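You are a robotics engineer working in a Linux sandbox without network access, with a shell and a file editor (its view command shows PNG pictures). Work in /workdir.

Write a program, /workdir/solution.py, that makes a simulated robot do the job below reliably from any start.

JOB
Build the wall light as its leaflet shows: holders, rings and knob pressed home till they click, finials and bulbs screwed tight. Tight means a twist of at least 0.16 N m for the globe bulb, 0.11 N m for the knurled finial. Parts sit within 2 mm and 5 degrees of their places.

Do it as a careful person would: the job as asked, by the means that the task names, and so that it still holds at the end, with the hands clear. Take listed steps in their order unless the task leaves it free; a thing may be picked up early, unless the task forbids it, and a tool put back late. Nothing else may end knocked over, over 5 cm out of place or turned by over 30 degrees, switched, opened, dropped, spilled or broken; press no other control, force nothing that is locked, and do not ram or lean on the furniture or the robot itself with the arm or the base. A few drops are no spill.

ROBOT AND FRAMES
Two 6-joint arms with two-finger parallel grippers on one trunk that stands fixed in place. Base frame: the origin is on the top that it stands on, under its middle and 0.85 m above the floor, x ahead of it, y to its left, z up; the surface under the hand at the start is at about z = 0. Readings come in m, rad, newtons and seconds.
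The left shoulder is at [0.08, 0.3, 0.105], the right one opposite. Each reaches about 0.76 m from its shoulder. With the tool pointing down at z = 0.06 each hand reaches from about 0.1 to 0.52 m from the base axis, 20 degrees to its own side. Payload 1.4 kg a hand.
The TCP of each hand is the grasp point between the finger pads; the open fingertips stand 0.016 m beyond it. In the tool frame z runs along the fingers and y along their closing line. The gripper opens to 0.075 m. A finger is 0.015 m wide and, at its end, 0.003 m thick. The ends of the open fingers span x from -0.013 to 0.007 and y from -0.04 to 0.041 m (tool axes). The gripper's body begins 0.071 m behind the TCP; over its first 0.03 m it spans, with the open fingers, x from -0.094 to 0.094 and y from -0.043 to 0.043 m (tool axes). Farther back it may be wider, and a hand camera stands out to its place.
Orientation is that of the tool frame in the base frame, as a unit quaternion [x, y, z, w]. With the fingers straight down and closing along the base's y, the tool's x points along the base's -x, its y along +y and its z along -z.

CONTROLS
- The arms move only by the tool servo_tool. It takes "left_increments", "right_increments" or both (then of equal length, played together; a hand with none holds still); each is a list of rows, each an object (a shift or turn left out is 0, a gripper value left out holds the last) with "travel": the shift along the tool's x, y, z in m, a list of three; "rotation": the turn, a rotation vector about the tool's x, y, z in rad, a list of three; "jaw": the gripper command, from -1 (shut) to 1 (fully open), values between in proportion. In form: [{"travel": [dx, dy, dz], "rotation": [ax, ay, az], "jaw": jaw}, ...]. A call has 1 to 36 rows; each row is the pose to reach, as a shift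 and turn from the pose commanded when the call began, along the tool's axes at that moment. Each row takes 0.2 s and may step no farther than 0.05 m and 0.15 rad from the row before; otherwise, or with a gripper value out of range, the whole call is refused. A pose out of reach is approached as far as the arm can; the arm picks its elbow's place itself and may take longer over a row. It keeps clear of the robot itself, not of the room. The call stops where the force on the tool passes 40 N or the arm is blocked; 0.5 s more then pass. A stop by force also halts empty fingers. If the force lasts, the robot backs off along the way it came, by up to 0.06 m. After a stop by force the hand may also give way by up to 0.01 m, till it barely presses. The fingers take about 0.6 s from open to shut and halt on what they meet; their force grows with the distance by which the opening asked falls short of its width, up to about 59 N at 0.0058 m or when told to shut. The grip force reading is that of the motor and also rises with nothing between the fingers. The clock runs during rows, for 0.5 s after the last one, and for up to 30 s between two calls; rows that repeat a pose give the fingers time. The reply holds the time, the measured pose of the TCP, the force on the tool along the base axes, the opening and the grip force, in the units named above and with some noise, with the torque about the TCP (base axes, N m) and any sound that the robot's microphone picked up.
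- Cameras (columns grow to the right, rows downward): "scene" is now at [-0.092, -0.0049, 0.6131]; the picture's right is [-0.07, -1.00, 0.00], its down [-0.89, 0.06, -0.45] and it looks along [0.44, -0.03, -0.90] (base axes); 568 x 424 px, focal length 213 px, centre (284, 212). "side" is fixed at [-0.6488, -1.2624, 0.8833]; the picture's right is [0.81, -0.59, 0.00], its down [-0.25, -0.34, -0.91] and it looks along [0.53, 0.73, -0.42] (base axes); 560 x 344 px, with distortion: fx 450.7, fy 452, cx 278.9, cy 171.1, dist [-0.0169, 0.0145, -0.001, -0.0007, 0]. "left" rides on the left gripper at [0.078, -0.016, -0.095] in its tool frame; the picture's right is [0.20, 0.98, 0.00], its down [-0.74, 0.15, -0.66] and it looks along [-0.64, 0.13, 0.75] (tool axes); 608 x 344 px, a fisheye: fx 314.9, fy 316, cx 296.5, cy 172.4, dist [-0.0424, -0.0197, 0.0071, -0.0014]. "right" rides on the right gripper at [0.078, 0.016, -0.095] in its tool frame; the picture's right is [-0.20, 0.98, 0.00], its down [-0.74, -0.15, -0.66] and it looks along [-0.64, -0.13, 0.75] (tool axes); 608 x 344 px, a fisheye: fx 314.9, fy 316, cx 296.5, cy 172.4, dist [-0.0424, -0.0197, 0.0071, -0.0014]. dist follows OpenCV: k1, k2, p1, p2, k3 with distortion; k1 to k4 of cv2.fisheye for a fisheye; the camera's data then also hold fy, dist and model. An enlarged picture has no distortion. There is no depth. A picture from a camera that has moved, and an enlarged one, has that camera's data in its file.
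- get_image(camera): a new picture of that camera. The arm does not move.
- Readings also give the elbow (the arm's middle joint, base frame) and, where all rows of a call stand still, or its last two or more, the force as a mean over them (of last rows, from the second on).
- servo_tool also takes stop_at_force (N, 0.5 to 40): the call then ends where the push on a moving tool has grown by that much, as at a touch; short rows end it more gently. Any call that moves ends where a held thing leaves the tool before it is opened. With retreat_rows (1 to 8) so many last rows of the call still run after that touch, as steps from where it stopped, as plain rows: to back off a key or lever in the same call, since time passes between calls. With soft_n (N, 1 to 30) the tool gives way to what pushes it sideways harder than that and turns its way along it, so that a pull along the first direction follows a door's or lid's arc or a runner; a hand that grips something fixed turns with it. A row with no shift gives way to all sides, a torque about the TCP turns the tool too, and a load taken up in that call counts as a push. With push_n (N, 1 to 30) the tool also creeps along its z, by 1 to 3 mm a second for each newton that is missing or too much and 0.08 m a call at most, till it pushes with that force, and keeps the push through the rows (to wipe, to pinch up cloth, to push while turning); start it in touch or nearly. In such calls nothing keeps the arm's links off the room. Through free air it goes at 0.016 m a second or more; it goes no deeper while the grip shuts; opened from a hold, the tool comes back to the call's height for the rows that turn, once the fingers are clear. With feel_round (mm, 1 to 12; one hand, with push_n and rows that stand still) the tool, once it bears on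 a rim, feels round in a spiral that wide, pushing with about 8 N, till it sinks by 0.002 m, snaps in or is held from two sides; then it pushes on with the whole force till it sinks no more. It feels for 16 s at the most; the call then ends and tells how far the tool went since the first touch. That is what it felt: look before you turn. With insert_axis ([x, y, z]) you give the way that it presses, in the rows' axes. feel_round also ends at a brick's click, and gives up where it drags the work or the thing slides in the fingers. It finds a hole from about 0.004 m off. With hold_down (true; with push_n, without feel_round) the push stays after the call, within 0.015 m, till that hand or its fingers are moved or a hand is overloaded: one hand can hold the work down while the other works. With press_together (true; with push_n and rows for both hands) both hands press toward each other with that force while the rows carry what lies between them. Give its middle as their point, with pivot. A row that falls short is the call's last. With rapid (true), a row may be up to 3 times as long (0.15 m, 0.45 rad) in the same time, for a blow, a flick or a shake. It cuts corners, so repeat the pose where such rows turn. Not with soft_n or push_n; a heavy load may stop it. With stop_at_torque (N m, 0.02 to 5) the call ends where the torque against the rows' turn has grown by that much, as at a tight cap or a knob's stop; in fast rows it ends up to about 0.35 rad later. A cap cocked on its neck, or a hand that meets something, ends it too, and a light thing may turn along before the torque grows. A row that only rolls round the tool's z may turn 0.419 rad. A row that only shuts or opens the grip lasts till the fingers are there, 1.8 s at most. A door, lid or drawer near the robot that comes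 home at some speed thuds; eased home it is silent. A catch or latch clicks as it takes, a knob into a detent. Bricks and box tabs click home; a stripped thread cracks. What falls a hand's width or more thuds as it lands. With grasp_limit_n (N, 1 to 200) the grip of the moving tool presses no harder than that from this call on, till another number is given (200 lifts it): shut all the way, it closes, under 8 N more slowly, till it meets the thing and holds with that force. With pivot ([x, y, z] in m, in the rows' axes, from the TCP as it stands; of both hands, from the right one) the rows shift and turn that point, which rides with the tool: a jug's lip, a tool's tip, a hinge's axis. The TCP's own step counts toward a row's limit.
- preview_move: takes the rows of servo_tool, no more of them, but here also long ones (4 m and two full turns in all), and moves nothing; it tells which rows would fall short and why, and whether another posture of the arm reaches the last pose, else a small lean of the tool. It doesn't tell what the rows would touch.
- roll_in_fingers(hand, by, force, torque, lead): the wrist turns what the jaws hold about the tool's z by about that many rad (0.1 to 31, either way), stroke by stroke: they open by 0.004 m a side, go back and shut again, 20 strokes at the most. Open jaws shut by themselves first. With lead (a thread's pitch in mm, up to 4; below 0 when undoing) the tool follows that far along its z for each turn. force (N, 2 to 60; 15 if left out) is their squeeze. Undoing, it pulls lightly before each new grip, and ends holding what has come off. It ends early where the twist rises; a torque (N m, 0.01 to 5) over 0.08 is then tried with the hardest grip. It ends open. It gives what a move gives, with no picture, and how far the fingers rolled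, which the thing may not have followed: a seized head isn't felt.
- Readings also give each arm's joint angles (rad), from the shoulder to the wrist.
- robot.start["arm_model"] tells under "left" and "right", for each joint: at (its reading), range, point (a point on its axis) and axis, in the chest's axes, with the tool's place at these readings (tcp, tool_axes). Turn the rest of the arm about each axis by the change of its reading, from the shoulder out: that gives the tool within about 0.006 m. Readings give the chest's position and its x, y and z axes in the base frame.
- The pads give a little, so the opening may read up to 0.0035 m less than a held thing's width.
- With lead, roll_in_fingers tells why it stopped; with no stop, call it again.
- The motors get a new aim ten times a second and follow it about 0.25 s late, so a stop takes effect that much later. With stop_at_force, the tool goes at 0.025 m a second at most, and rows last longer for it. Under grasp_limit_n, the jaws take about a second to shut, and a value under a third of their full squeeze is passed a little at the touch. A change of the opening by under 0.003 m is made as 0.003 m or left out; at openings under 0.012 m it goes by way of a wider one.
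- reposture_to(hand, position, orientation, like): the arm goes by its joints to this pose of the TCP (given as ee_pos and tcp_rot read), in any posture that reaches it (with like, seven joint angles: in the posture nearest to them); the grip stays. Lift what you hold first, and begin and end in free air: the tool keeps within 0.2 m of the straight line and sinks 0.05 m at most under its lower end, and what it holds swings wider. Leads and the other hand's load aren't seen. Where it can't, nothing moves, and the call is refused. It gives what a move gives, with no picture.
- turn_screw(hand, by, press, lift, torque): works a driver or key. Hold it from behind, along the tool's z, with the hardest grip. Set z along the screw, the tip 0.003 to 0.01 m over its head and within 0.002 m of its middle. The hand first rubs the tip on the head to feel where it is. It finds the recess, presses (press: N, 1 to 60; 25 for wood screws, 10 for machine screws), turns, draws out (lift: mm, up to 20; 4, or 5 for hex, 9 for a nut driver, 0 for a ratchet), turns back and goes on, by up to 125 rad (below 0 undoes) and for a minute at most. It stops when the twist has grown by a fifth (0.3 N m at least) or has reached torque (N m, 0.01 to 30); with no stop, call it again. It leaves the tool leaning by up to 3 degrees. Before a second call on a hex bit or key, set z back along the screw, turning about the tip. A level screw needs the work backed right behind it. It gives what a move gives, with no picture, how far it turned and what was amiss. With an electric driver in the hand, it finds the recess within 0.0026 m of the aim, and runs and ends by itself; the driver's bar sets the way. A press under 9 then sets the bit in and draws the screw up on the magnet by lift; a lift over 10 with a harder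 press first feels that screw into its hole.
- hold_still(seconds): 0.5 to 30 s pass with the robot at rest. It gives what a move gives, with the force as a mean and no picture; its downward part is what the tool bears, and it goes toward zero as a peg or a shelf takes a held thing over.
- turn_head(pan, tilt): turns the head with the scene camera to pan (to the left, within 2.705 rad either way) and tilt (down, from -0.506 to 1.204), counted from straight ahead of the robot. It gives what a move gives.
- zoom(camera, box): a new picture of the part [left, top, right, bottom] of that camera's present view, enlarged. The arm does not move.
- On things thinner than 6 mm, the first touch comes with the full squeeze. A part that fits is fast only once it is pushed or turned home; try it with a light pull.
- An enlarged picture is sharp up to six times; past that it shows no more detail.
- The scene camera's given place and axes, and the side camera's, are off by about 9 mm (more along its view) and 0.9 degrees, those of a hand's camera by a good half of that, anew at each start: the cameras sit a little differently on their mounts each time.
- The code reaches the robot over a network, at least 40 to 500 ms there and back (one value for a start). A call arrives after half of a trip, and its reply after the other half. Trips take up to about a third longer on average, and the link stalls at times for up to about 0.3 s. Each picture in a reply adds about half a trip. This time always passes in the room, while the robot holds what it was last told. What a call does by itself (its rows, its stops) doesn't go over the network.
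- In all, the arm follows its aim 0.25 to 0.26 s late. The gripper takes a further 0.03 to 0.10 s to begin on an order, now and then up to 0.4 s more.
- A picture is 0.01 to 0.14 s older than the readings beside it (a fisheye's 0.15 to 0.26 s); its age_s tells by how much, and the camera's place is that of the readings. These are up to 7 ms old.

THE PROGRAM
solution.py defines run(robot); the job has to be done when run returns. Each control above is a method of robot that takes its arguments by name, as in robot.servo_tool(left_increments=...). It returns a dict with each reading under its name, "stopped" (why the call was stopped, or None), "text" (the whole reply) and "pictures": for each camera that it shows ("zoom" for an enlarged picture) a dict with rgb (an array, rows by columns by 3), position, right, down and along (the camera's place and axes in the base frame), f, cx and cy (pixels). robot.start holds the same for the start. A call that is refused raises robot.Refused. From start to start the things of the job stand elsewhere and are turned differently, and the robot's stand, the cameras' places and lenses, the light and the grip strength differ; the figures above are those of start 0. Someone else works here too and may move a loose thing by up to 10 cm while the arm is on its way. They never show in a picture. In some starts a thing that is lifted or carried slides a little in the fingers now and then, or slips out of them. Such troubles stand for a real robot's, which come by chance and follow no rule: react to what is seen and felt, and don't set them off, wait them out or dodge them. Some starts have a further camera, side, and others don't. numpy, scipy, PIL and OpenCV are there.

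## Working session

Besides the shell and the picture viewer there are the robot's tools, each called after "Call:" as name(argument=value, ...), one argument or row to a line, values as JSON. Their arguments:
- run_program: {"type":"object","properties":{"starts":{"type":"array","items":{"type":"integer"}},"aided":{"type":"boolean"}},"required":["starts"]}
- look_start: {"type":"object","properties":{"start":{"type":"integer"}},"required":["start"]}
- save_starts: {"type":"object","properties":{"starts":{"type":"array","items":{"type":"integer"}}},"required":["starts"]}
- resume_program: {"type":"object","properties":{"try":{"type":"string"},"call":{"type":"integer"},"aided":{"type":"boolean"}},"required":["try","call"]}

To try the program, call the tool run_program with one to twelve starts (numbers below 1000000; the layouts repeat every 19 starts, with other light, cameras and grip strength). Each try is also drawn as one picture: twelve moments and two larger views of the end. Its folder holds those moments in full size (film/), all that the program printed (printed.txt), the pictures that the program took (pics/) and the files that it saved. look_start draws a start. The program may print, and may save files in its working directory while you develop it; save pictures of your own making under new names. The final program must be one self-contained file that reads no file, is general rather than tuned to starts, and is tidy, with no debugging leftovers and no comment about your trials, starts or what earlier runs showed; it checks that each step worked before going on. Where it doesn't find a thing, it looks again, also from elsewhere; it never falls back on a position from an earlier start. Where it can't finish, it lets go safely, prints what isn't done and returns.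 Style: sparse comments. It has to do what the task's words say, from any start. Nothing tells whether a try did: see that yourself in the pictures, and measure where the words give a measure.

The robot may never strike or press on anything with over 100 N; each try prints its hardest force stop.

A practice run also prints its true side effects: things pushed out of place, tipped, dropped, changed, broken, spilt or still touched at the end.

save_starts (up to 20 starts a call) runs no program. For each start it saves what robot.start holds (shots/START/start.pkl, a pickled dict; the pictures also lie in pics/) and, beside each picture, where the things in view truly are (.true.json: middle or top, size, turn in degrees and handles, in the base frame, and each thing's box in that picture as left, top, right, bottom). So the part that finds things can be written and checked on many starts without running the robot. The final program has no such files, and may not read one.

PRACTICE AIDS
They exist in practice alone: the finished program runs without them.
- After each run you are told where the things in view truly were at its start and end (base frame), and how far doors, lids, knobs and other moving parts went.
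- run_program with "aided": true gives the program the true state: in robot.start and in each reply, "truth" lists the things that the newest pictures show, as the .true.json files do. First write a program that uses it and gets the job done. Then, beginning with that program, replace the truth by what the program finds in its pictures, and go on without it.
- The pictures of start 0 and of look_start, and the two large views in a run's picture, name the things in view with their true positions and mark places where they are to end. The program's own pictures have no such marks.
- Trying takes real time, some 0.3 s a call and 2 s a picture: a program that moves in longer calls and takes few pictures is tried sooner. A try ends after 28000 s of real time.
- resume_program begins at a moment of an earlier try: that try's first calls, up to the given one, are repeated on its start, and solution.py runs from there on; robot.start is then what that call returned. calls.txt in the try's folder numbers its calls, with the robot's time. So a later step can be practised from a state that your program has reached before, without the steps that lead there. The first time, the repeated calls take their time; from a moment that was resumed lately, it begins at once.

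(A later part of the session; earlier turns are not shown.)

```bash
cd /workdir; cat src/c_parts.py src/d_arm.py
```

```text
# ------------------------------------------------------------------- parts

MM = 0.001
SEATS, STUDS, SHAFT = [(x, 0.013) for x in (-0.08, 0.0, 0.08)], [(x, 0.013) for x in (-0.04, 0.04)], (0.0, -0.033)
TRAY_FLOOR, SLAB_TOP, SEAT_FLOOR, SEAT_TOP, SHAFT_TOP = 0.005, 0.02, 0.0225, 0.032, 0.0345
BOX_TOP, PLATE_TOP, STUD_TOP, HOLDER_TOP = 0.041, 0.044, 0.053, 0.0732


def mm(*v):
    return np.array(v, float) * MM


def board_shape(covered=False):
    s = Shape().block(mm(-135, -50, 4), mm(135, 50, 18)).block(mm(-133, -48, 2), mm(133, 48, 20))
    for e in (-75, -45, -15, 15, 45, 75):
        out, up = 0.002 * math.cos(e * RAD), 0.002 * math.sin(e * RAD)
        s.oblong(0.133 + out, 0.048 + out, (0.018 if e > 0 else 0.004) + up, -GREEN, trim=0.006,
                 between=((e - 15) * RAD, (e + 15) * RAD))
    s.circle(0.0138, 0.0218, GREEN, SHAFT).oblong(0.116, 0.024, 0.0204, BLUE, 0.013)
    if covered:
        return s.block(mm(-116, -11, 0), mm(116, 37, 41))
    s.oblong(0.116, 0.024, BOX_TOP, BLUE, 0.013).oblong(0.113, 0.021, BOX_TOP, -BLUE, 0.013)
    for y in (-9.5, 35.5):
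        s.block(mm(-116, y - 1.5, 0), mm(116, y + 1.5, 41))
    for x in (-114.5, 114.5):
        s.block(mm(x - 1.5, -11, 0), mm(x + 1.5, 37, 41))
    for at in SEATS:
        s.circle(0.016, SEAT_TOP, -GREY, at).circle(0.0132, SEAT_TOP, GREY, at).tube(0.0132, 0.016, 0, SEAT_TOP, at)
        s.circle(0.0078, SEAT_FLOOR, WARM, at, 32).circle(0.0051, SEAT_FLOOR, -WARM, at, 24)
    return s


def finger_shape(gap):
    s = Shape()
    for k in (-1, 1):
        p = lambda x, y, z: (x * MM, k * (y * MM + gap / 2), z * MM)
        s.line(p(6, 2.94, 12.8), p(5.9, 7.63, -13.2), -k * EY, -GREY, 0.0011)
        s.line(p(5.9, 7.63, -13.2), p(5.9, 19.2, -40.8), -k * EY, -GREY, 0.0011)
        s.line(p(6, -0.28, 12.8), p(4.7, 2.16, -40.8), k * EY, -GREY, 0.0013, k * EY)
        s.line(p(5, -0.28, 13.8), p(-7.3, -0.41, 10.9), k * EY, -GREY, 0.0011, -k * EY)
        s.line(p(-7.3, -0.41, 10.9), p(-49.5, 2.42, -30.8), k * EY, -GREY, 0.002, -k * EY)
        s.line(p(6, 0.2, 13.8), p(6, 2.4, 13.8), -EZ, -GREY, 0.0003)
    return s


def finger_hulls(gap):
    """The corners of convex pieces that cover the fingers."""
    levels = [(15, -9, -1.2, 3.8), (-13, -33, -0.2, 8.6), (-60, -80, 1.5, 29)]
    return [np.array([(x * MM, k * (y * MM + gap / 2), z * MM) for z, back, inner, outer in levels[i:i + 2]
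                      for x in (back, 6.5) for y in (inner, outer)]) for i in (0, 1) for k in (-1, 1)]


class Kind:
    """A round part: z runs up its axis from its foot and drums (r, low, high) bound it. It is taken at the height
    grip, where it is width wide, with the fingertips one of the depths beyond that."""

    def __init__(self, name, count, tint, shape, drums, grip, width, depths, bore=0.0, lies=(), squeeze=30):
        self.name, self.count, self.tint, self.squeeze, self.lies = name, count, tint, squeeze, lies
        self.shape = self.outside = shape
        self.drums, self.depths, (self.grip, self.width, self.bore) = mm(*drums), mm(*depths), mm(grip, width, bore)
        self.radius, self.height = self.drums[:, 0].max(), self.drums[:, 2].max()
        self.middle = self.grip if name in ('bulb', 'finial') else self.height / 2
        around = np.array([heading(a) for a in np.arange(16) * math.pi / 8])
        self.rim = np.concatenate([r * around + EZ * z for r, low, high in self.drums for z in (low, high)])
        self.flesh = ((self.radius + self.bore) / 2 * around + EZ * self.height * 0.7 if bore else
                      np.concatenate([0.4 * r * around[::4] + EZ * (low + s * (high - low))
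                                      for r, low, high in self.drums for s in (0.3, 0.7) if r > 0.5 * self.radius]))

    def resting(self, xy, floor, tilt=0.0, yaw=0.0):
        """Its pose on a floor, with its middle over xy."""
        T = along_axis(heading(yaw) * math.sin(tilt) + EZ * math.cos(tilt), (*xy, 0)) @ shift(z=-self.middle)
        return shift(z=floor - apply(T, self.rim)[:, 2].min()) @ T

    def centre(self, T):
        return apply(T, EZ * self.middle)

    def span(self, hold):
        """How wide it is between the fingers, where it is at hold in the tool's frame."""
        return self.height if abs(hold[1, 2]) > 0.9 else self.width

    def spread(self, T, side, up, turn, tilt):
        """Twists for a shift, a turn about the vertical and a tilt, all about its middle."""
        return adjoint(inv(T) @ pose(p=self.centre(T))) * vec(side, side, up, tilt, tilt, turn)


def holder_shape(cue):
    s = Shape().outline(mm((0, 0), (11.2, 0), (12.5, 1.3), (12.5, 49.4), (11.7, 51), (0, 51)), cue)
    return s.circle(0.00875, 0.05, -BLUE, n=42, face=1).tube(0, 0.0125, 0.0013, 0.049)


def bulb_shape(cue):
    a = np.linspace(-1.03, math.pi / 2, 12)
    s = Shape().outline(mm((8.7, 18.9), (12.3, 29.4)), cue).outline(np.c_[0.024 * np.cos(a), 0.05 + 0.024 * np.sin(a)], cue)
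    s.circle(0.0087, 0.0189, ANY, n=30, side=1).outline(mm((0, 0), (4.4, 0), (8.25, 2.15), (8.25, 18)), ANY, step=0.002)
    return s.ball(0.0238, 0.05).tube(0, 0.0082, 0.0025, 0.03)


def plate_shape():
    s = Shape().oblong(0.12, 0.028, 0.016, ANY).block(mm(-120, -28, 0), mm(120, 28, 16))
    for x in (-0.08, 0, 0.08):
        s.circle(0.0131, 0.016, ANY, (x, 0), 60)
    return s.circle(0.0032, 0.016, ANY, (-0.04, 0), 16).circle(0.0032, 0.016, ANY, (0.04, 0), 16)


HOLDER = Kind('holder', 3, 'white', holder_shape(BLUE), [(12.5, 0, 51)], 38, 25, (10, 7, 4), lies=(90,))
FINIAL = Kind('finial', 2, 'shiny', Shape().outline(mm((0, 0), (6.9, 0), (6.9, 10), (4.9, 10), (4.9, 19.2), (8.85, 19.6),
                                                       (8.85, 30), (6.7, 32), (0, 32)), WARM, step=0.0008)
              .circle(0.00885, 0.03, ANY, n=40, side=1).tube(0, 0.0069, 0, 0.01).tube(0, 0.0049, 0, 0.032)
              .tube(0, 0.0088, 0.02, 0.03), [(7, 0, 10), (5, 10, 19), (9, 19, 32)], 25, 17.7, (6, 4, 2.5), lies=(84,))
ROSETTE = Kind('rosette', 3, 'shiny', Shape().outline(mm((0, 0), (21.95, 0), (21.95, 8.7), (19.1, 11.9), (0, 11.9)), WARM)
               .circle(0.02195, 0.0087, ANY, n=80, side=1).circle(0.0131, 0.0119, ANY, n=60, face=1)
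               .tube(0.0131, 0.02195, 0, 0.0087), [(22, 0, 12)], 5.5, 44, (3.5, 2, 0.5), bore=13.1)
SHADE = Kind('shade', 3, 'amber', Shape().outline(mm((0, 0), (25, 0), (29, 13.2), (0, 13.2)), ORANGE)
             .circle(0.0132, 0, -ORANGE, n=60, side=-1).circle(0.0132, 0.002, -ORANGE, n=60, side=1),
             [(26.2, 0, 5), (27.7, 5, 10), (29, 10, 14)], 12, 58, (8, 6, 4), bore=13.2, squeeze=14)
RING = Kind('ring', 3, 'black', Shape().outline(mm((0, 0), (16.85, 0), (16.85, 15.8), (0, 15.8)), -GREY)
            .circle(0.0128, 0.0158, ANY, n=60, face=1).circle(0.01685, 0.0158, ANY, n=70, side=1)
            .tube(0.0128, 0.01685, 0, 0.0158), [(17, 0, 16)], 11, 33.7, (4.5, 3, 1.5), bore=12.8)
BULB = Kind('bulb', 3, 'white', bulb_shape(BLUE), [(8, 0, 17), (11, 17, 28), (18, 29, 66), (22.5, 41.5, 58.5), (24, 49, 51),
                                                   (9, 60, 73)], 50, 48, (13, 9, 6), lies=(71, 90), squeeze=18)
KNOB = Kind('knob', 1, 'black', Shape().outline(mm((0, 0), (10.9, 0), (10.9, 16.7), (9.8, 18), (0, 18)), -GREY, step=0.0008)
            .circle(0.0109, 0.0167, ANY, n=50, side=1).tube(0, 0.0108, 0, 0.0167), [(11, 0, 18)], 11, 21.8, (6, 4, 2),
            lies=(90,))
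PLATE = Kind('plate', 1, None, plate_shape(), [(28, 0, 16)], 10, 56, (6, 4), squeeze=35)
CUP = Shape().circle(0.0118, 0.0153, GREY, n=60, side=1).circle(0.0089, 0.0153, -GREY, n=50).tube(0.0089, 0.0118, 0, 0.0153)
SHADE.outside = Shape().outline(mm((25, 0), (29, 13.2), (0, 13.2)), ORANGE).tube(0.0132, 0.025, 0, 0.002).tube(0.025, 0.026, 0, 0.012)
BULB.outside, HOLDER.outside = bulb_shape(ANY), holder_shape(ANY).circle(0.0117, 0.051, ANY, face=1)
HOLDER.flesh = np.array([0.011 * heading(a) + EZ * z for a in range(6) for z in (0.012, 0.025, 0.038)])
PLATE.rim = mm(*[(x, y, z) for x in range(-120, 121, 15) for y in (-28, 28) for z in (0, 16)])
ROUND_KINDS = SHADE, BULB, RING, ROSETTE, HOLDER, FINIAL, KNOB
BOARD = board_shape()
SHEET = Shape().block(mm(-120, -28, 12.7), mm(120, 28, 16.3), [(mm(x, 0), 0.0122) for x in (-80, 0, 80)])
MOUTHS = functools.reduce(lambda s, at: s.circle(0.00875, HOLDER_TOP - MM, -BLUE, at, 60).circle(0.0117, HOLDER_TOP, ANY, at, 60),
                          SEATS, Shape())
# tilts in degrees, and into how many directions each is tried
TUMBLES = (0, 1), (22, 6), (45, 10), (68, 14), (90, 16), (112, 14), (135, 10), (158, 6), (180, 1)
# half sizes and posts (x, y, radius, height) of the tray with the pegs and the tray with the cups
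TRAYS = [(mm(125, 135), mm((29, -40, 2, 9), (29, 40, 2, 9))), (mm(125, 125), mm(*[(79, y, 12, 16) for y in (-84, 0, 84)]))]


def share(view, tint, points):
    uv = view.project(points)
    ij = uv[view.usable(uv)].round().astype(int)
    return view.tint(tint)[ij[:, 1], ij[:, 0]].mean() if len(ij) else 0.0


def silhouette(view, kind, T):
    return cv2.convexHull(view.project(apply(T, kind.rim)).clip(-4000, 4000).astype(np.int32))


def colour_score(view, kind, T):
    """Is the part's colour there, and does it end where the part does?"""
    if not kind.tint:
        return 1.0
    centre = kind.centre(T)
    sight = unit(centre - view.T[:3, 3])
    flat = apply(T, kind.rim) - centre
    flat -= np.outer(flat @ sight, sight)
    ways = apply(along_axis(sight, 0), [heading(a) for a in np.arange(24) * math.pi / 12])
    halo = centre + ways * ((ways @ flat.T).max(1) + 0.004)[:, None]
    inside, outside = share(view, kind.tint, apply(T, kind.flesh)), share(view, kind.tint, halo)
    return min(1, 0.2 + 1.3 * inside) * min(1, 1.25 - outside)


def slide(view, shape, T, reach):
    """The best edge score of a shape near T, and the picture shift that gives it."""
    trace = Trace(view, shape, inv(view.T) @ T, clip=False)
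    pick = np.linspace(0, len(trace.uv) - 1, 70).astype(int)
    ways = np.round(np.arctan2(trace.normal[pick, 1], trace.normal[pick, 0]) / (math.pi / 8)).astype(int) % 16
    n = int(reach / 2) + 1
    total = np.zeros((2 * n + 1, 2 * n + 1), np.int32)
    for (u, v), way, cue in zip(((trace.uv[pick] + 1) / 2).astype(int) - n, ways, trace.cues[pick]):
        patch = view.response(cue, 2)[way, max(v, 0):max(0, v + 2 * n + 1), max(u, 0):max(0, u + 2 * n + 1)]
        total[max(-v, 0):max(-v, 0) + patch.shape[0], max(-u, 0):max(-u, 0) + patch.shape[1]] += patch
    v, u = np.unravel_index(cv2.blur(total, (2, 2)).argmax(), total.shape)
    return total[v, u] / (255 * len(pick)), 2 * vec(u - n - 0.5, v - n - 0.5)


def mouth_end(view, T):
    """1 where a holder's dark mouth is at the top of T, -1 where it is at the foot, 0 where no end is in sight."""
    for end, z in ((1, HOLDER.height - 0.001), (-1, 0.001)):
        face = view.project(apply(T, [EZ * z + r * heading(a) for r in (0.003, 0.006, 0.0095) for a in range(19)]))
        sight = view.T[:3, 3] - apply(T, EZ * z)
        facing = end * T[:3, 2] @ unit(sight)
        if facing > 0.24 and facing * view.f / norm(sight) > 450 and view.usable(face).mean() > 0.7:
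            tones = sample(view.tone(), face[view.usable(face)][None])[0].mean(1)
            return end if np.subtract(*np.percentile(tones, (85, 15))) > 0.3 else -end
    return 0


def axis_hidden(view, kind, T):
    """Does a bulb's globe hide its neck, so that the view does not tell where it points?"""
    return kind is BULB and (Trace(view, kind.shape, inv(view.T) @ T).points[:, 2] < 0.03).sum() < 16


def rest_fit(view, kind, T, side=0.002, tries=300, among=None):
    """The fit of a part that rests near T, with a score that also counts its colour.
    With among, the shapes and poses of what it has fallen on, it may be askew and at another height."""
    lying = abs(T[2, 2]) < 0.9
    tilt = 0.15 if among else (0.15 if kind is BULB else 0.06) if lying else 0.05 if kind is BULB else 0.004
    turn = 0.15 if lying or among else 0.03 if kind is PLATE else 1e-4
    if axis_hidden(view, kind, T):
        tilt = turn = 0.002
    cover = [(shape, inv(view.T) @ S) for shape, S in among or [(CUP, T)] * (kind is BULB and not lying)]
    fit = find(view, kind.shape, T, kind.spread(T, side, side if among else 0.0015, turn, tilt), cover, tries, best=2)
    end = mouth_end(view, fit.T) if fit and kind is HOLDER else 1
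    if end < 0 or (fit and kind is RING and fit.T[2, 2] < 0):
        T = fit.T @ shift(z=kind.height) @ pose(rot(EX * math.pi))
        fit = find(view, kind.shape, T, kind.spread(T, 0.001, 0.0015, turn / 5, tilt / 2), cover, 0)
    if fit:
        vague = (lying or bool(among)) and axis_hidden(view, kind, fit.T)
        fit.kind, fit.sure, fit.askew = kind, end != 0 and not vague, bool(among)
        fit.score = fit.quality * colour_score(view, kind, fit.T) * (0.8 if vague else 0.88 if kind is KNOB and lying else 1)
        for shape, S in among or ():
            body = apply(inv(S) @ fit.T, 0.8 * kind.rim + 0.2 * kind.middle * EZ)
            fit.score *= max(0, 1 - 2 * (shape.hides(body, body + 1e-4) | (body[:, 2] < -0.003)).mean())
    return fit


def spot(view, kind, floor, allowed, taken, most=8, among=None):
    """Fits of the parts of a kind in a view; floor(xy) is the height they rest on, allowed(xy) where they may be."""
    px = view.f / norm(view.on_level(view.size / 2, 0.01) - view.T[:3, 3])
    k = max(1, int(px / 1250))
    small = view.layers.setdefault(k, view.reduced(k))
    grid = np.stack(np.meshgrid(*(np.arange(0, n, 4) for n in small.size)), -1)
    region = allowed(small.on_level(grid, min(kind.radius, kind.middle))[..., :2]) & (small.rays(grid) @ small.T[2, :3] < 0)
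    region = cv2.resize(region.astype(np.uint8), small.blocked.shape[::-1], interpolation=cv2.INTER_NEAREST)
    mask = (small.tint(kind.tint) * region * (small.blocked == 0)).astype(np.float32)
    for other, T in taken:
        cv2.fillConvexPoly(mask, silhouette(small, other, T), 0)
        cv2.polylines(mask, [silhouette(small, other, T)], True, 0, 5)
    size = px / k * max(kind.radius, 0.4 * kind.height if kind is not BULB else 0)
    turns = 8 if kind is KNOB else 16
    postures = [(t * RAD, n * 2 * math.pi / turns, 0) for t in kind.lies for n in range(turns)]
    if among:
        postures = [(t * RAD, n * 2 * math.pi / turns, up) for t, turns in TUMBLES for n in range(turns) for up in (0, 0.02)]

    def placed(uv, tilt, yaw, up):
        height, level = kind.centre(kind.resting((0, 0), 0, tilt, yaw))[2], 0.003
        for _ in range(2):
            level = floor(small.on_level(uv, height + level)[:2]) + up
        return kind.resting(small.on_level(uv, height + level)[:2], level, tilt, yaw)

    found = []
    for _ in range(most):
        density = cv2.blur(cv2.blur(mask, (int(1.6 * size) | 1,) * 2), (int(size) | 1,) * 2)
        _, peak, _, uv = cv2.minMaxLoc(density)
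        if peak < 0.12:
            break
        trials = [(*slide(small, kind.shape, placed(uv, *p), 0.7 * size + 4), p) for p in [(0, 0, 0)] + postures]
< truncated lines 253-260 >
...lConvexPoly(mask, silhouette(small, kind, fit.T), 0)
            cv2.polylines(mask, [silhouette(small, kind, fit.T)], True, 0, 5)
            found.append(fit)
    return found


def plan_match(view, channels, z, patches, yaws, best=3, near=None):
    """Poses at which a pattern of (channel, worth, x, y, half x, half y) patches best matches the bench seen from above."""
    cell = 0.004
    xs, ys = np.arange(-0.05, 0.62, cell), np.arange(-0.8, 0.95, cell)
    cells = np.stack(np.meshgrid(xs, ys, [z], indexing='ij'), -1)[:, :, 0]
    uv = view.project(cells)
    maps = [np.where(view.usable(uv), sample(c.astype(np.float32), uv), np.float32(0.4)) for c in channels]
    offsets = np.stack(np.meshgrid(*[np.arange(-42, 43) * cell] * 2, indexing='ij'), -1)
    inside = (cells[..., 0] > 0.12) & (cells[..., 0] < 0.46) & (near(cells[..., :2]) if near else True)
    found = []
    for yaw in yaws:
        local, kernels = offsets @ rot(EZ * yaw)[:2, :2], np.zeros((len(maps), 85, 85), np.float32)
        for channel, worth, x, y, half_x, half_y in patches:
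            patch = (abs(local - (x, y)) <= (half_x, half_y)).all(-1)
            kernels[channel] += worth * patch / patch.sum()
        _, value, _, (j, i) = cv2.minMaxLoc(sum(cv2.filter2D(m, -1, k) for m, k in zip(maps, kernels)), np.uint8(inside))
        found.append((value, shift(xs[i], ys[j]) @ spin(yaw)))
    return [T for _, T in sorted(found, key=lambda f: -f[0])[:best]]


def board_guesses(view):
    bare = view.tint('wood') | view.tint('green')
    channels = bare, view.tint('white'), ~(bare | view.tint('white') | view.tint('black'))
    patches = [(0, -1, 0, 0, 0.133, 0.048), (1, 1, 0, 0.013, 0.115, 0.022), (2, 1, 0, -0.033, 0.13, 0.014),
               (2, 0.25, 0.126, 0, 0.007, 0.046), (2, 0.25, -0.126, 0, 0.007, 0.046),
               (0, 0.3, 0, -0.068, 0.13, 0.01), (0, 0.3, 0, 0.068, 0.13, 0.01)]
    return plan_match(view, channels, 0.026, patches, np.arange(0, 360, 6) * RAD, 6)


def tray_guess(view, half, near):
    a, b = half
    patches = [(0, 1, 0, 0, a, b), (1, -1, 0, 0, a, b)] + [
        (c, w, *p) for c, w in ((0, -0.2), (1, 0.1)) for s in (-1, 1)
        for p in ((s * (a + 0.012), 0, 0.01, b), (0, s * (b + 0.012), a, 0.01))]
    return plan_match(view, (view.tint('green'), view.tint('wood')), 0.006, patches, np.arange(-24, 25, 3) * RAD, 1, near)[0]


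def tray_shape(half):
    return Shape().oblong(*half, 0.007, vec(-1.6, 1.3, 0), trim=0.005)


def plate_guesses(view, near):
    channels = ~(view.tint('wood') | view.tint('green')) | view.tint('white'), view.tint('black') | view.tint('green')
    patches = [(0, 1, 0, 0, 0.118, 0.026), (0, -0.3, 0, 0.046, 0.12, 0.008), (0, -0.3, 0, -0.046, 0.12, 0.008),
               (1, -1, 0, 0, 0.118, 0.026)] + [(1, 0.4, x, 0, 0.009, 0.009) for x in (-0.08, 0, 0.08)]
    return plan_match(view, channels, 0.02, patches, np.arange(0, 180, 5) * RAD, 3, near)


# -------------------------------------------------------------------- arms

class Trouble(Exception):
    pass


def fisheye_pixel(lens, d):
    r = math.hypot(d[0], d[1]) + 1e-9
    a = math.atan2(r, d[2])
    a *= 1 + sum(k * a ** (2 * i + 2) for i, k in enumerate(lens['dist']))
    return vec(lens['f'] * a * d[0] / r + lens['cx'], lens['fy'] * a * d[1] / r + lens['cy'])


class Arm:
    """Moves one arm in true coordinates; its reading errors are learnt with its own camera."""
    PLAY = vec(2.6, 0.7, 0.5, 0.7, 0.8, 1.2) * 1e-3
    DRAG = vec(4, 6, 7.5, 5.5, 5, 5) * 1e-3
    STIFF = vec(80, 80, 80, 10, 10, 10)
    # joint offsets, sag per N m, the mount's twist and the camera's twist
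    USUAL = np.r_[np.zeros(6), 0, 6e-4, 1.5e-3, 4.5e-3, 0.011, 0, 0, 0, -0.004, 0, -0.014, 0, np.zeros(6)]
    DOUBT = np.r_[0.012, 0.012, 0.016, 0.05, 0.035, 0.04, 1e-6, 4e-4, 1.5e-3, 2e-3, 3e-3, 1e-6,
                  0.015, 0.011, 0.005, 0.007, 0.009, 0.01, 0.004, 0.004, 0.006, 0.006, 0.006, 0.004]

    def __init__(self, robot, name):
        self.robot, self.name = robot, name
        self.chain = Chain(robot.start['arm_model'][name], vec(*robot.start['chest position']))
        self.lens = robot.start['pictures'][name]
        self.body = Space([rod(0 * EZ, vec(*robot.start['pictures']['scene']['position']), 0.03), drum(np.eye(4), 0.06, 0, 0.04),
                           *(s for k in (1, -1) for s in mount_solids(shift(*self.chain.base[:2] * (1, k))))])
        self.q, self.slack, self.bias = None, np.zeros(6), np.zeros(6)
        self.held, self.hold, self.gap, self.clicked, self.refused = None, None, 0.075, False, []
        self.note(robot.start)
        self.command = self.chain.fk(self.q)
        self.plain_eye = inv(self.command) @ camera_pose(self.lens)
        self.forget()

    def forget(self):
        self.sights, self.cov, self.wood = [], np.diag(self.DOUBT ** 2), WOOD
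        self.adopt(self.USUAL.copy())

    def adopt(self, x):
        self.x = x
        self.mount = pose(p=self.chain.base) @ twist(x[12:18]) @ pose(p=-self.chain.base)
        self.unmount, self.eye = inv(self.mount), twist(x[18:]) @ self.plain_eye
        self.foot = shift(*apply(self.mount, self.chain.base)[:2])

    def note(self, reply):
        get = lambda key: reply[f'{self.name}_{key}']
        q = self.chain.ik(pose(Rotation.from_quat(get('tcp_rot')).as_matrix(), get('ee_pos')))
        self.moved_to(vec(*get('joint angles'))[self.chain.used] if q is None else q)
        self.reply, self.opening = reply, get('opening')
        self.force, self.torque = vec(*get('ft_force')), vec(*get('ft_torque'))

    def moved_to(self, q):
        if self.q is not None:
            self.slack = np.clip(self.slack + (q - self.q) / (self.PLAY + 0.001), -1, 1)
        self.q = q

    def bent(self, q, slack=0.0):
        return q + self.x[:6] + self.x[6:12] * self.chain.weight(q) - self.PLAY * slack

    def pose_at(self, q, slack=0.0):
        return self.mount @ self.chain.fk(self.bent(q, slack))

    @property
    def tool(self):
        return self.pose_at(self.q, self.slack)

    def solve(self, T, margin=0.03):
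        """The joint readings at which the tool is truly at T, or None."""
        q = self.chain.ik(self.unmount @ T)
        if q is None or self.chain.margin(q - self.x[:6]) < margin - 0.02:
            return None
        q = q - self.x[:6]
        q = q - self.x[6:12] * self.chain.weight(q)
        return q if self.chain.margin(q) >= margin else None

    def sensitivity(self, q, slack=0.0):
        """The camera's pose and its twist, about the origin, for each number of the model."""
        points, axes, T = self.chain.axes(self.bent(q, slack))
        joints = adjoint(self.mount) @ np.c_[np.cross(points, axes), axes].T
        T = self.mount @ T
        return T @ self.eye, np.c_[joints, joints * self.chain.weight(q),
                                   adjoint(self.mount @ pose(p=self.chain.base)), adjoint(T)]

    def learn(self, fit, T=None):
        """Refits the model with one more sight of a thing at T, or of the fingers."""
        floor = vec(4, 4, 4, 30, 20, 15) * 1e-4 if T is not None else vec(4, 2, 5, 20, 20, 20) * 1e-4
        weight = np.linalg.inv(4 * np.linalg.inv(fit.info + np.eye(6)) + np.diag(floor ** 2))
        self.sights.append((fit.view.q, fit.view.slack, fit.C, T, weight))
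        for _ in range(3):
            H, b = np.diag(self.DOUBT ** -2.0), (self.USUAL - self.x) / self.DOUBT ** 2
            for q, slack, C, T, weight in self.sights:
                if T is None:
                    error, A = untwist(self.eye @ C), np.eye(6, 24, 18)
                else:
                    camera, A = self.sensitivity(q, slack)
                    error, A = untwist(inv(T) @ camera @ C), adjoint(inv(T)) @ A
                H, b = H + A.T @ weight @ A, b - A.T @ weight @ error
            self.cov = np.linalg.inv(H)
            self.adopt(self.x + self.cov @ b)

    def look(self, point, radius):
        """An enlarged picture of the ball round point, with the fingers masked."""
        d = apply(inv(self.tool @ self.eye), point)
        centre = np.clip(fisheye_pixel(self.lens, d), (12, 4), (596, 340))
        half = min(max(self.lens['f'] * math.atan(radius / norm(d)), 50), 210)
        size = np.minimum((half, 0.6 * half), np.minimum(centre, vec(608, 344) - centre))
        box = [int(round(v)) for v in np.r_[centre - size, centre + size]]
        view = View(self.robot.zoom(camera=self.name, box=box)['pictures']['zoom'])
        q = self.chain.ik(view.told @ inv(self.plain_eye))
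        if q is not None:
            self.moved_to(q)
        view.q, view.slack, view.wood = self.q, self.slack, self.wood
        view.T, A = self.sensitivity(self.q, self.slack)
        repeat = adjoint(self.tool) * vec(4, 4, 4, 15, 15, 15) * 1e-4
        view.cov = A @ self.cov @ A.T + repeat @ repeat.T
        for corners in finger_hulls(self.opening):
            view.block(apply(view.T @ inv(self.eye), corners))
        return view

    @property
    def empty(self):
        return self.opening < self.held.kind.span(self.hold) - 0.007

    def load(self):
        """Points of what the fingers hold, in the tool's frame, as balls of no size."""
        if self.held:
            return np.c_[apply(self.hold, self.held.kind.rim), np.zeros(len(self.held.kind.rim))]

    def rows(self, poses, **jaw):
        moves = [untwist(inv(self.command) @ T).round(7).tolist() for T in poses]
        return {self.name + '_increments': [dict(travel=v[:3], rotation=v[3:], **jaw) for v in moves]}

    def allows(self, path):
        """Would the robot's own guard let the arm run through these joint waypoints?"""
        poses = self.spaced([q + self.bias for q in path], 0.04)
        try:
            return 'would meet' not in self.robot.preview_move(**self.rows(poses[::-1 - len(poses) // 36][::-1]))['text']
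        except self.robot.Refused:
            return True

    def play(self, poses, gap=None, **options):
        """Plays commanded poses, given as the arm reads them; tells why it stopped, if it did."""
        if gap is not None:
            self.gap = min(max(gap, 0.0), 0.075)
        for first in range(0, len(poses), 36):
            batch, jaw = poses[first:first + 36], {} if gap is None else {'jaw': self.gap / 0.0375 - 1}
            reply = self.robot.servo_tool(**self.rows(batch, **jaw), **options)
            self.command = batch[-1]
            self.note(reply)
            self.clicked |= any(sound in reply['text'].lower() for sound in ('snap', 'click'))
            stopped = reply['stopped'] or ('out of reach' if 'out of reach' in reply['text'] else None)
            if stopped:
                self.relax()
                return stopped
        return None

    def relax(self):
        """Commands the pose that the arm is in."""
        self.command = self.chain.fk(self.q + self.bias)
        try:
            self.note(self.robot.reposture_to(hand=self.name, position=self.command[:3, 3].tolist(), orientation=Rotation
                                              .from_matrix(self.command[:3, :3]).as_quat().tolist()))
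        except self.robot.Refused:
            pass

    def spaced(self, path, pace, turn=0.14):
        """Rows along joint waypoints, easing in and out."""
        path = [self.chain.ik(self.command)] + list(path)
        fine = np.array([path[0]] + [a + (b - a) * s for a, b in zip(path, path[1:])
                                     for s in np.linspace(0, 1, 2 + int(abs(b - a).max() / 0.02))[1:]])
        poses = [self.chain.fk(q) for q in fine]
        steps = [max(norm(B[:3, 3] - A[:3, 3]) / pace, norm(rot_of(A, B)) / turn) for A, B in zip(poses, poses[1:])]
        done = np.r_[0, np.cumsum(steps)] + 1e-9 * np.arange(len(poses))
        widths = [0.5] + [1] * math.ceil(done[-1] - 1.4) + [0.6, 0.3] if done[-1] > 1.4 else [1] * math.ceil(done[-1])
        marks = np.cumsum(widths) / sum(widths) * done[-1]
        return [self.chain.fk([np.interp(m, done, column) for column in fine.T]) for m in marks]

    def follow(self, path, rest=1, **options):
        """Runs through joint waypoints, leading the last one by the joints' drag."""
        last = path[-1] - ([self.q] + path)[-2]
        way = np.where(abs(last) > 0.03, np.sign(last), 0)
        self.slack = np.where(way, way, self.slack)
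        rows = self.spaced(path[:-1] + [path[-1] + self.bias + self.DRAG * way], 0.04)
        stopped = self.play(rows + rows[-1:] * rest, **options)
        return stopped or self.arrived(path[-1], way, 0.7)

    def arrived(self, goal, way, gain):
        """Learns the sag from a move through free air, unless something has held the arm back."""
        if abs(goal - self.q).max() > 0.06:
            self.relax()
            return 'held back'
        self.bias = (self.bias + gain * abs(way) * (goal - self.q)).clip(-0.04, 0.04)
        return None

    def glide(self, *poses, pace=0.012, turn=0.14, forces=(), free=True, rest=1, **options):
        """Moves in straight lines through true poses, leading each joint by its drag; at each it may press with a force."""
        start, at, path, way = self.tool, self.q, [], np.zeros(6)
        for goal, force in itertools.zip_longest(poses, forces):
            count = 1 + int(max(norm(goal[:3, 3] - start[:3, 3]) / 0.008, norm(rot_of(start, goal)) / 0.06))
            for k in range(count):
                want = self.solve(blend(start, goal, (k + 1) / count), 0.0)
                if want is None:
                    return 'out of reach'
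                want = want + self.PLAY * self.slack
                want = want + self.PLAY * (np.clip(self.slack + (want - self.q) / 0.001, -1, 1) - self.slack)
                way = np.where(abs(want - at) > 0.0008, np.sign(want - at), 0)
                path.append(want + self.bias + self.DRAG * way)
                at = np.where(way, want, at)
            if force is not None:
                path.append(path[-1] + self.pressing(want, force))
            start = goal
        rows = self.spaced(path, pace, turn)
        stopped = self.play(rows + rows[-1:] * rest, **options)
        return stopped or (self.arrived(want, way, 0.6) if free else None)

    def pressing(self, q, force):
        """How far beyond q the joints are to be commanded to press with this force."""
        return force @ self.chain.jacobian(q)[:3] / self.STIFF

    def settle(self, T, tolerance, point=0 * EZ, tries=4):
        """Brings a point of the tool to within tolerance, sideways, of where it is at T."""
        for _ in range(tries):
            off = apply(self.tool, point) - apply(T, point)
            if norm(off[:2]) < tolerance and abs(off[2]) < 0.0015 and norm(rot_of(self.tool, T)) < 0.008:
                break
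            self.glide(T, rest=0)

    def grip(self, squeeze):
        self.play([self.command] * 2, 0.0, grasp_limit_n=squeeze)

    def open(self, gap):
        if abs(gap - self.gap) > 0.002:
            self.play([self.command], gap)
```

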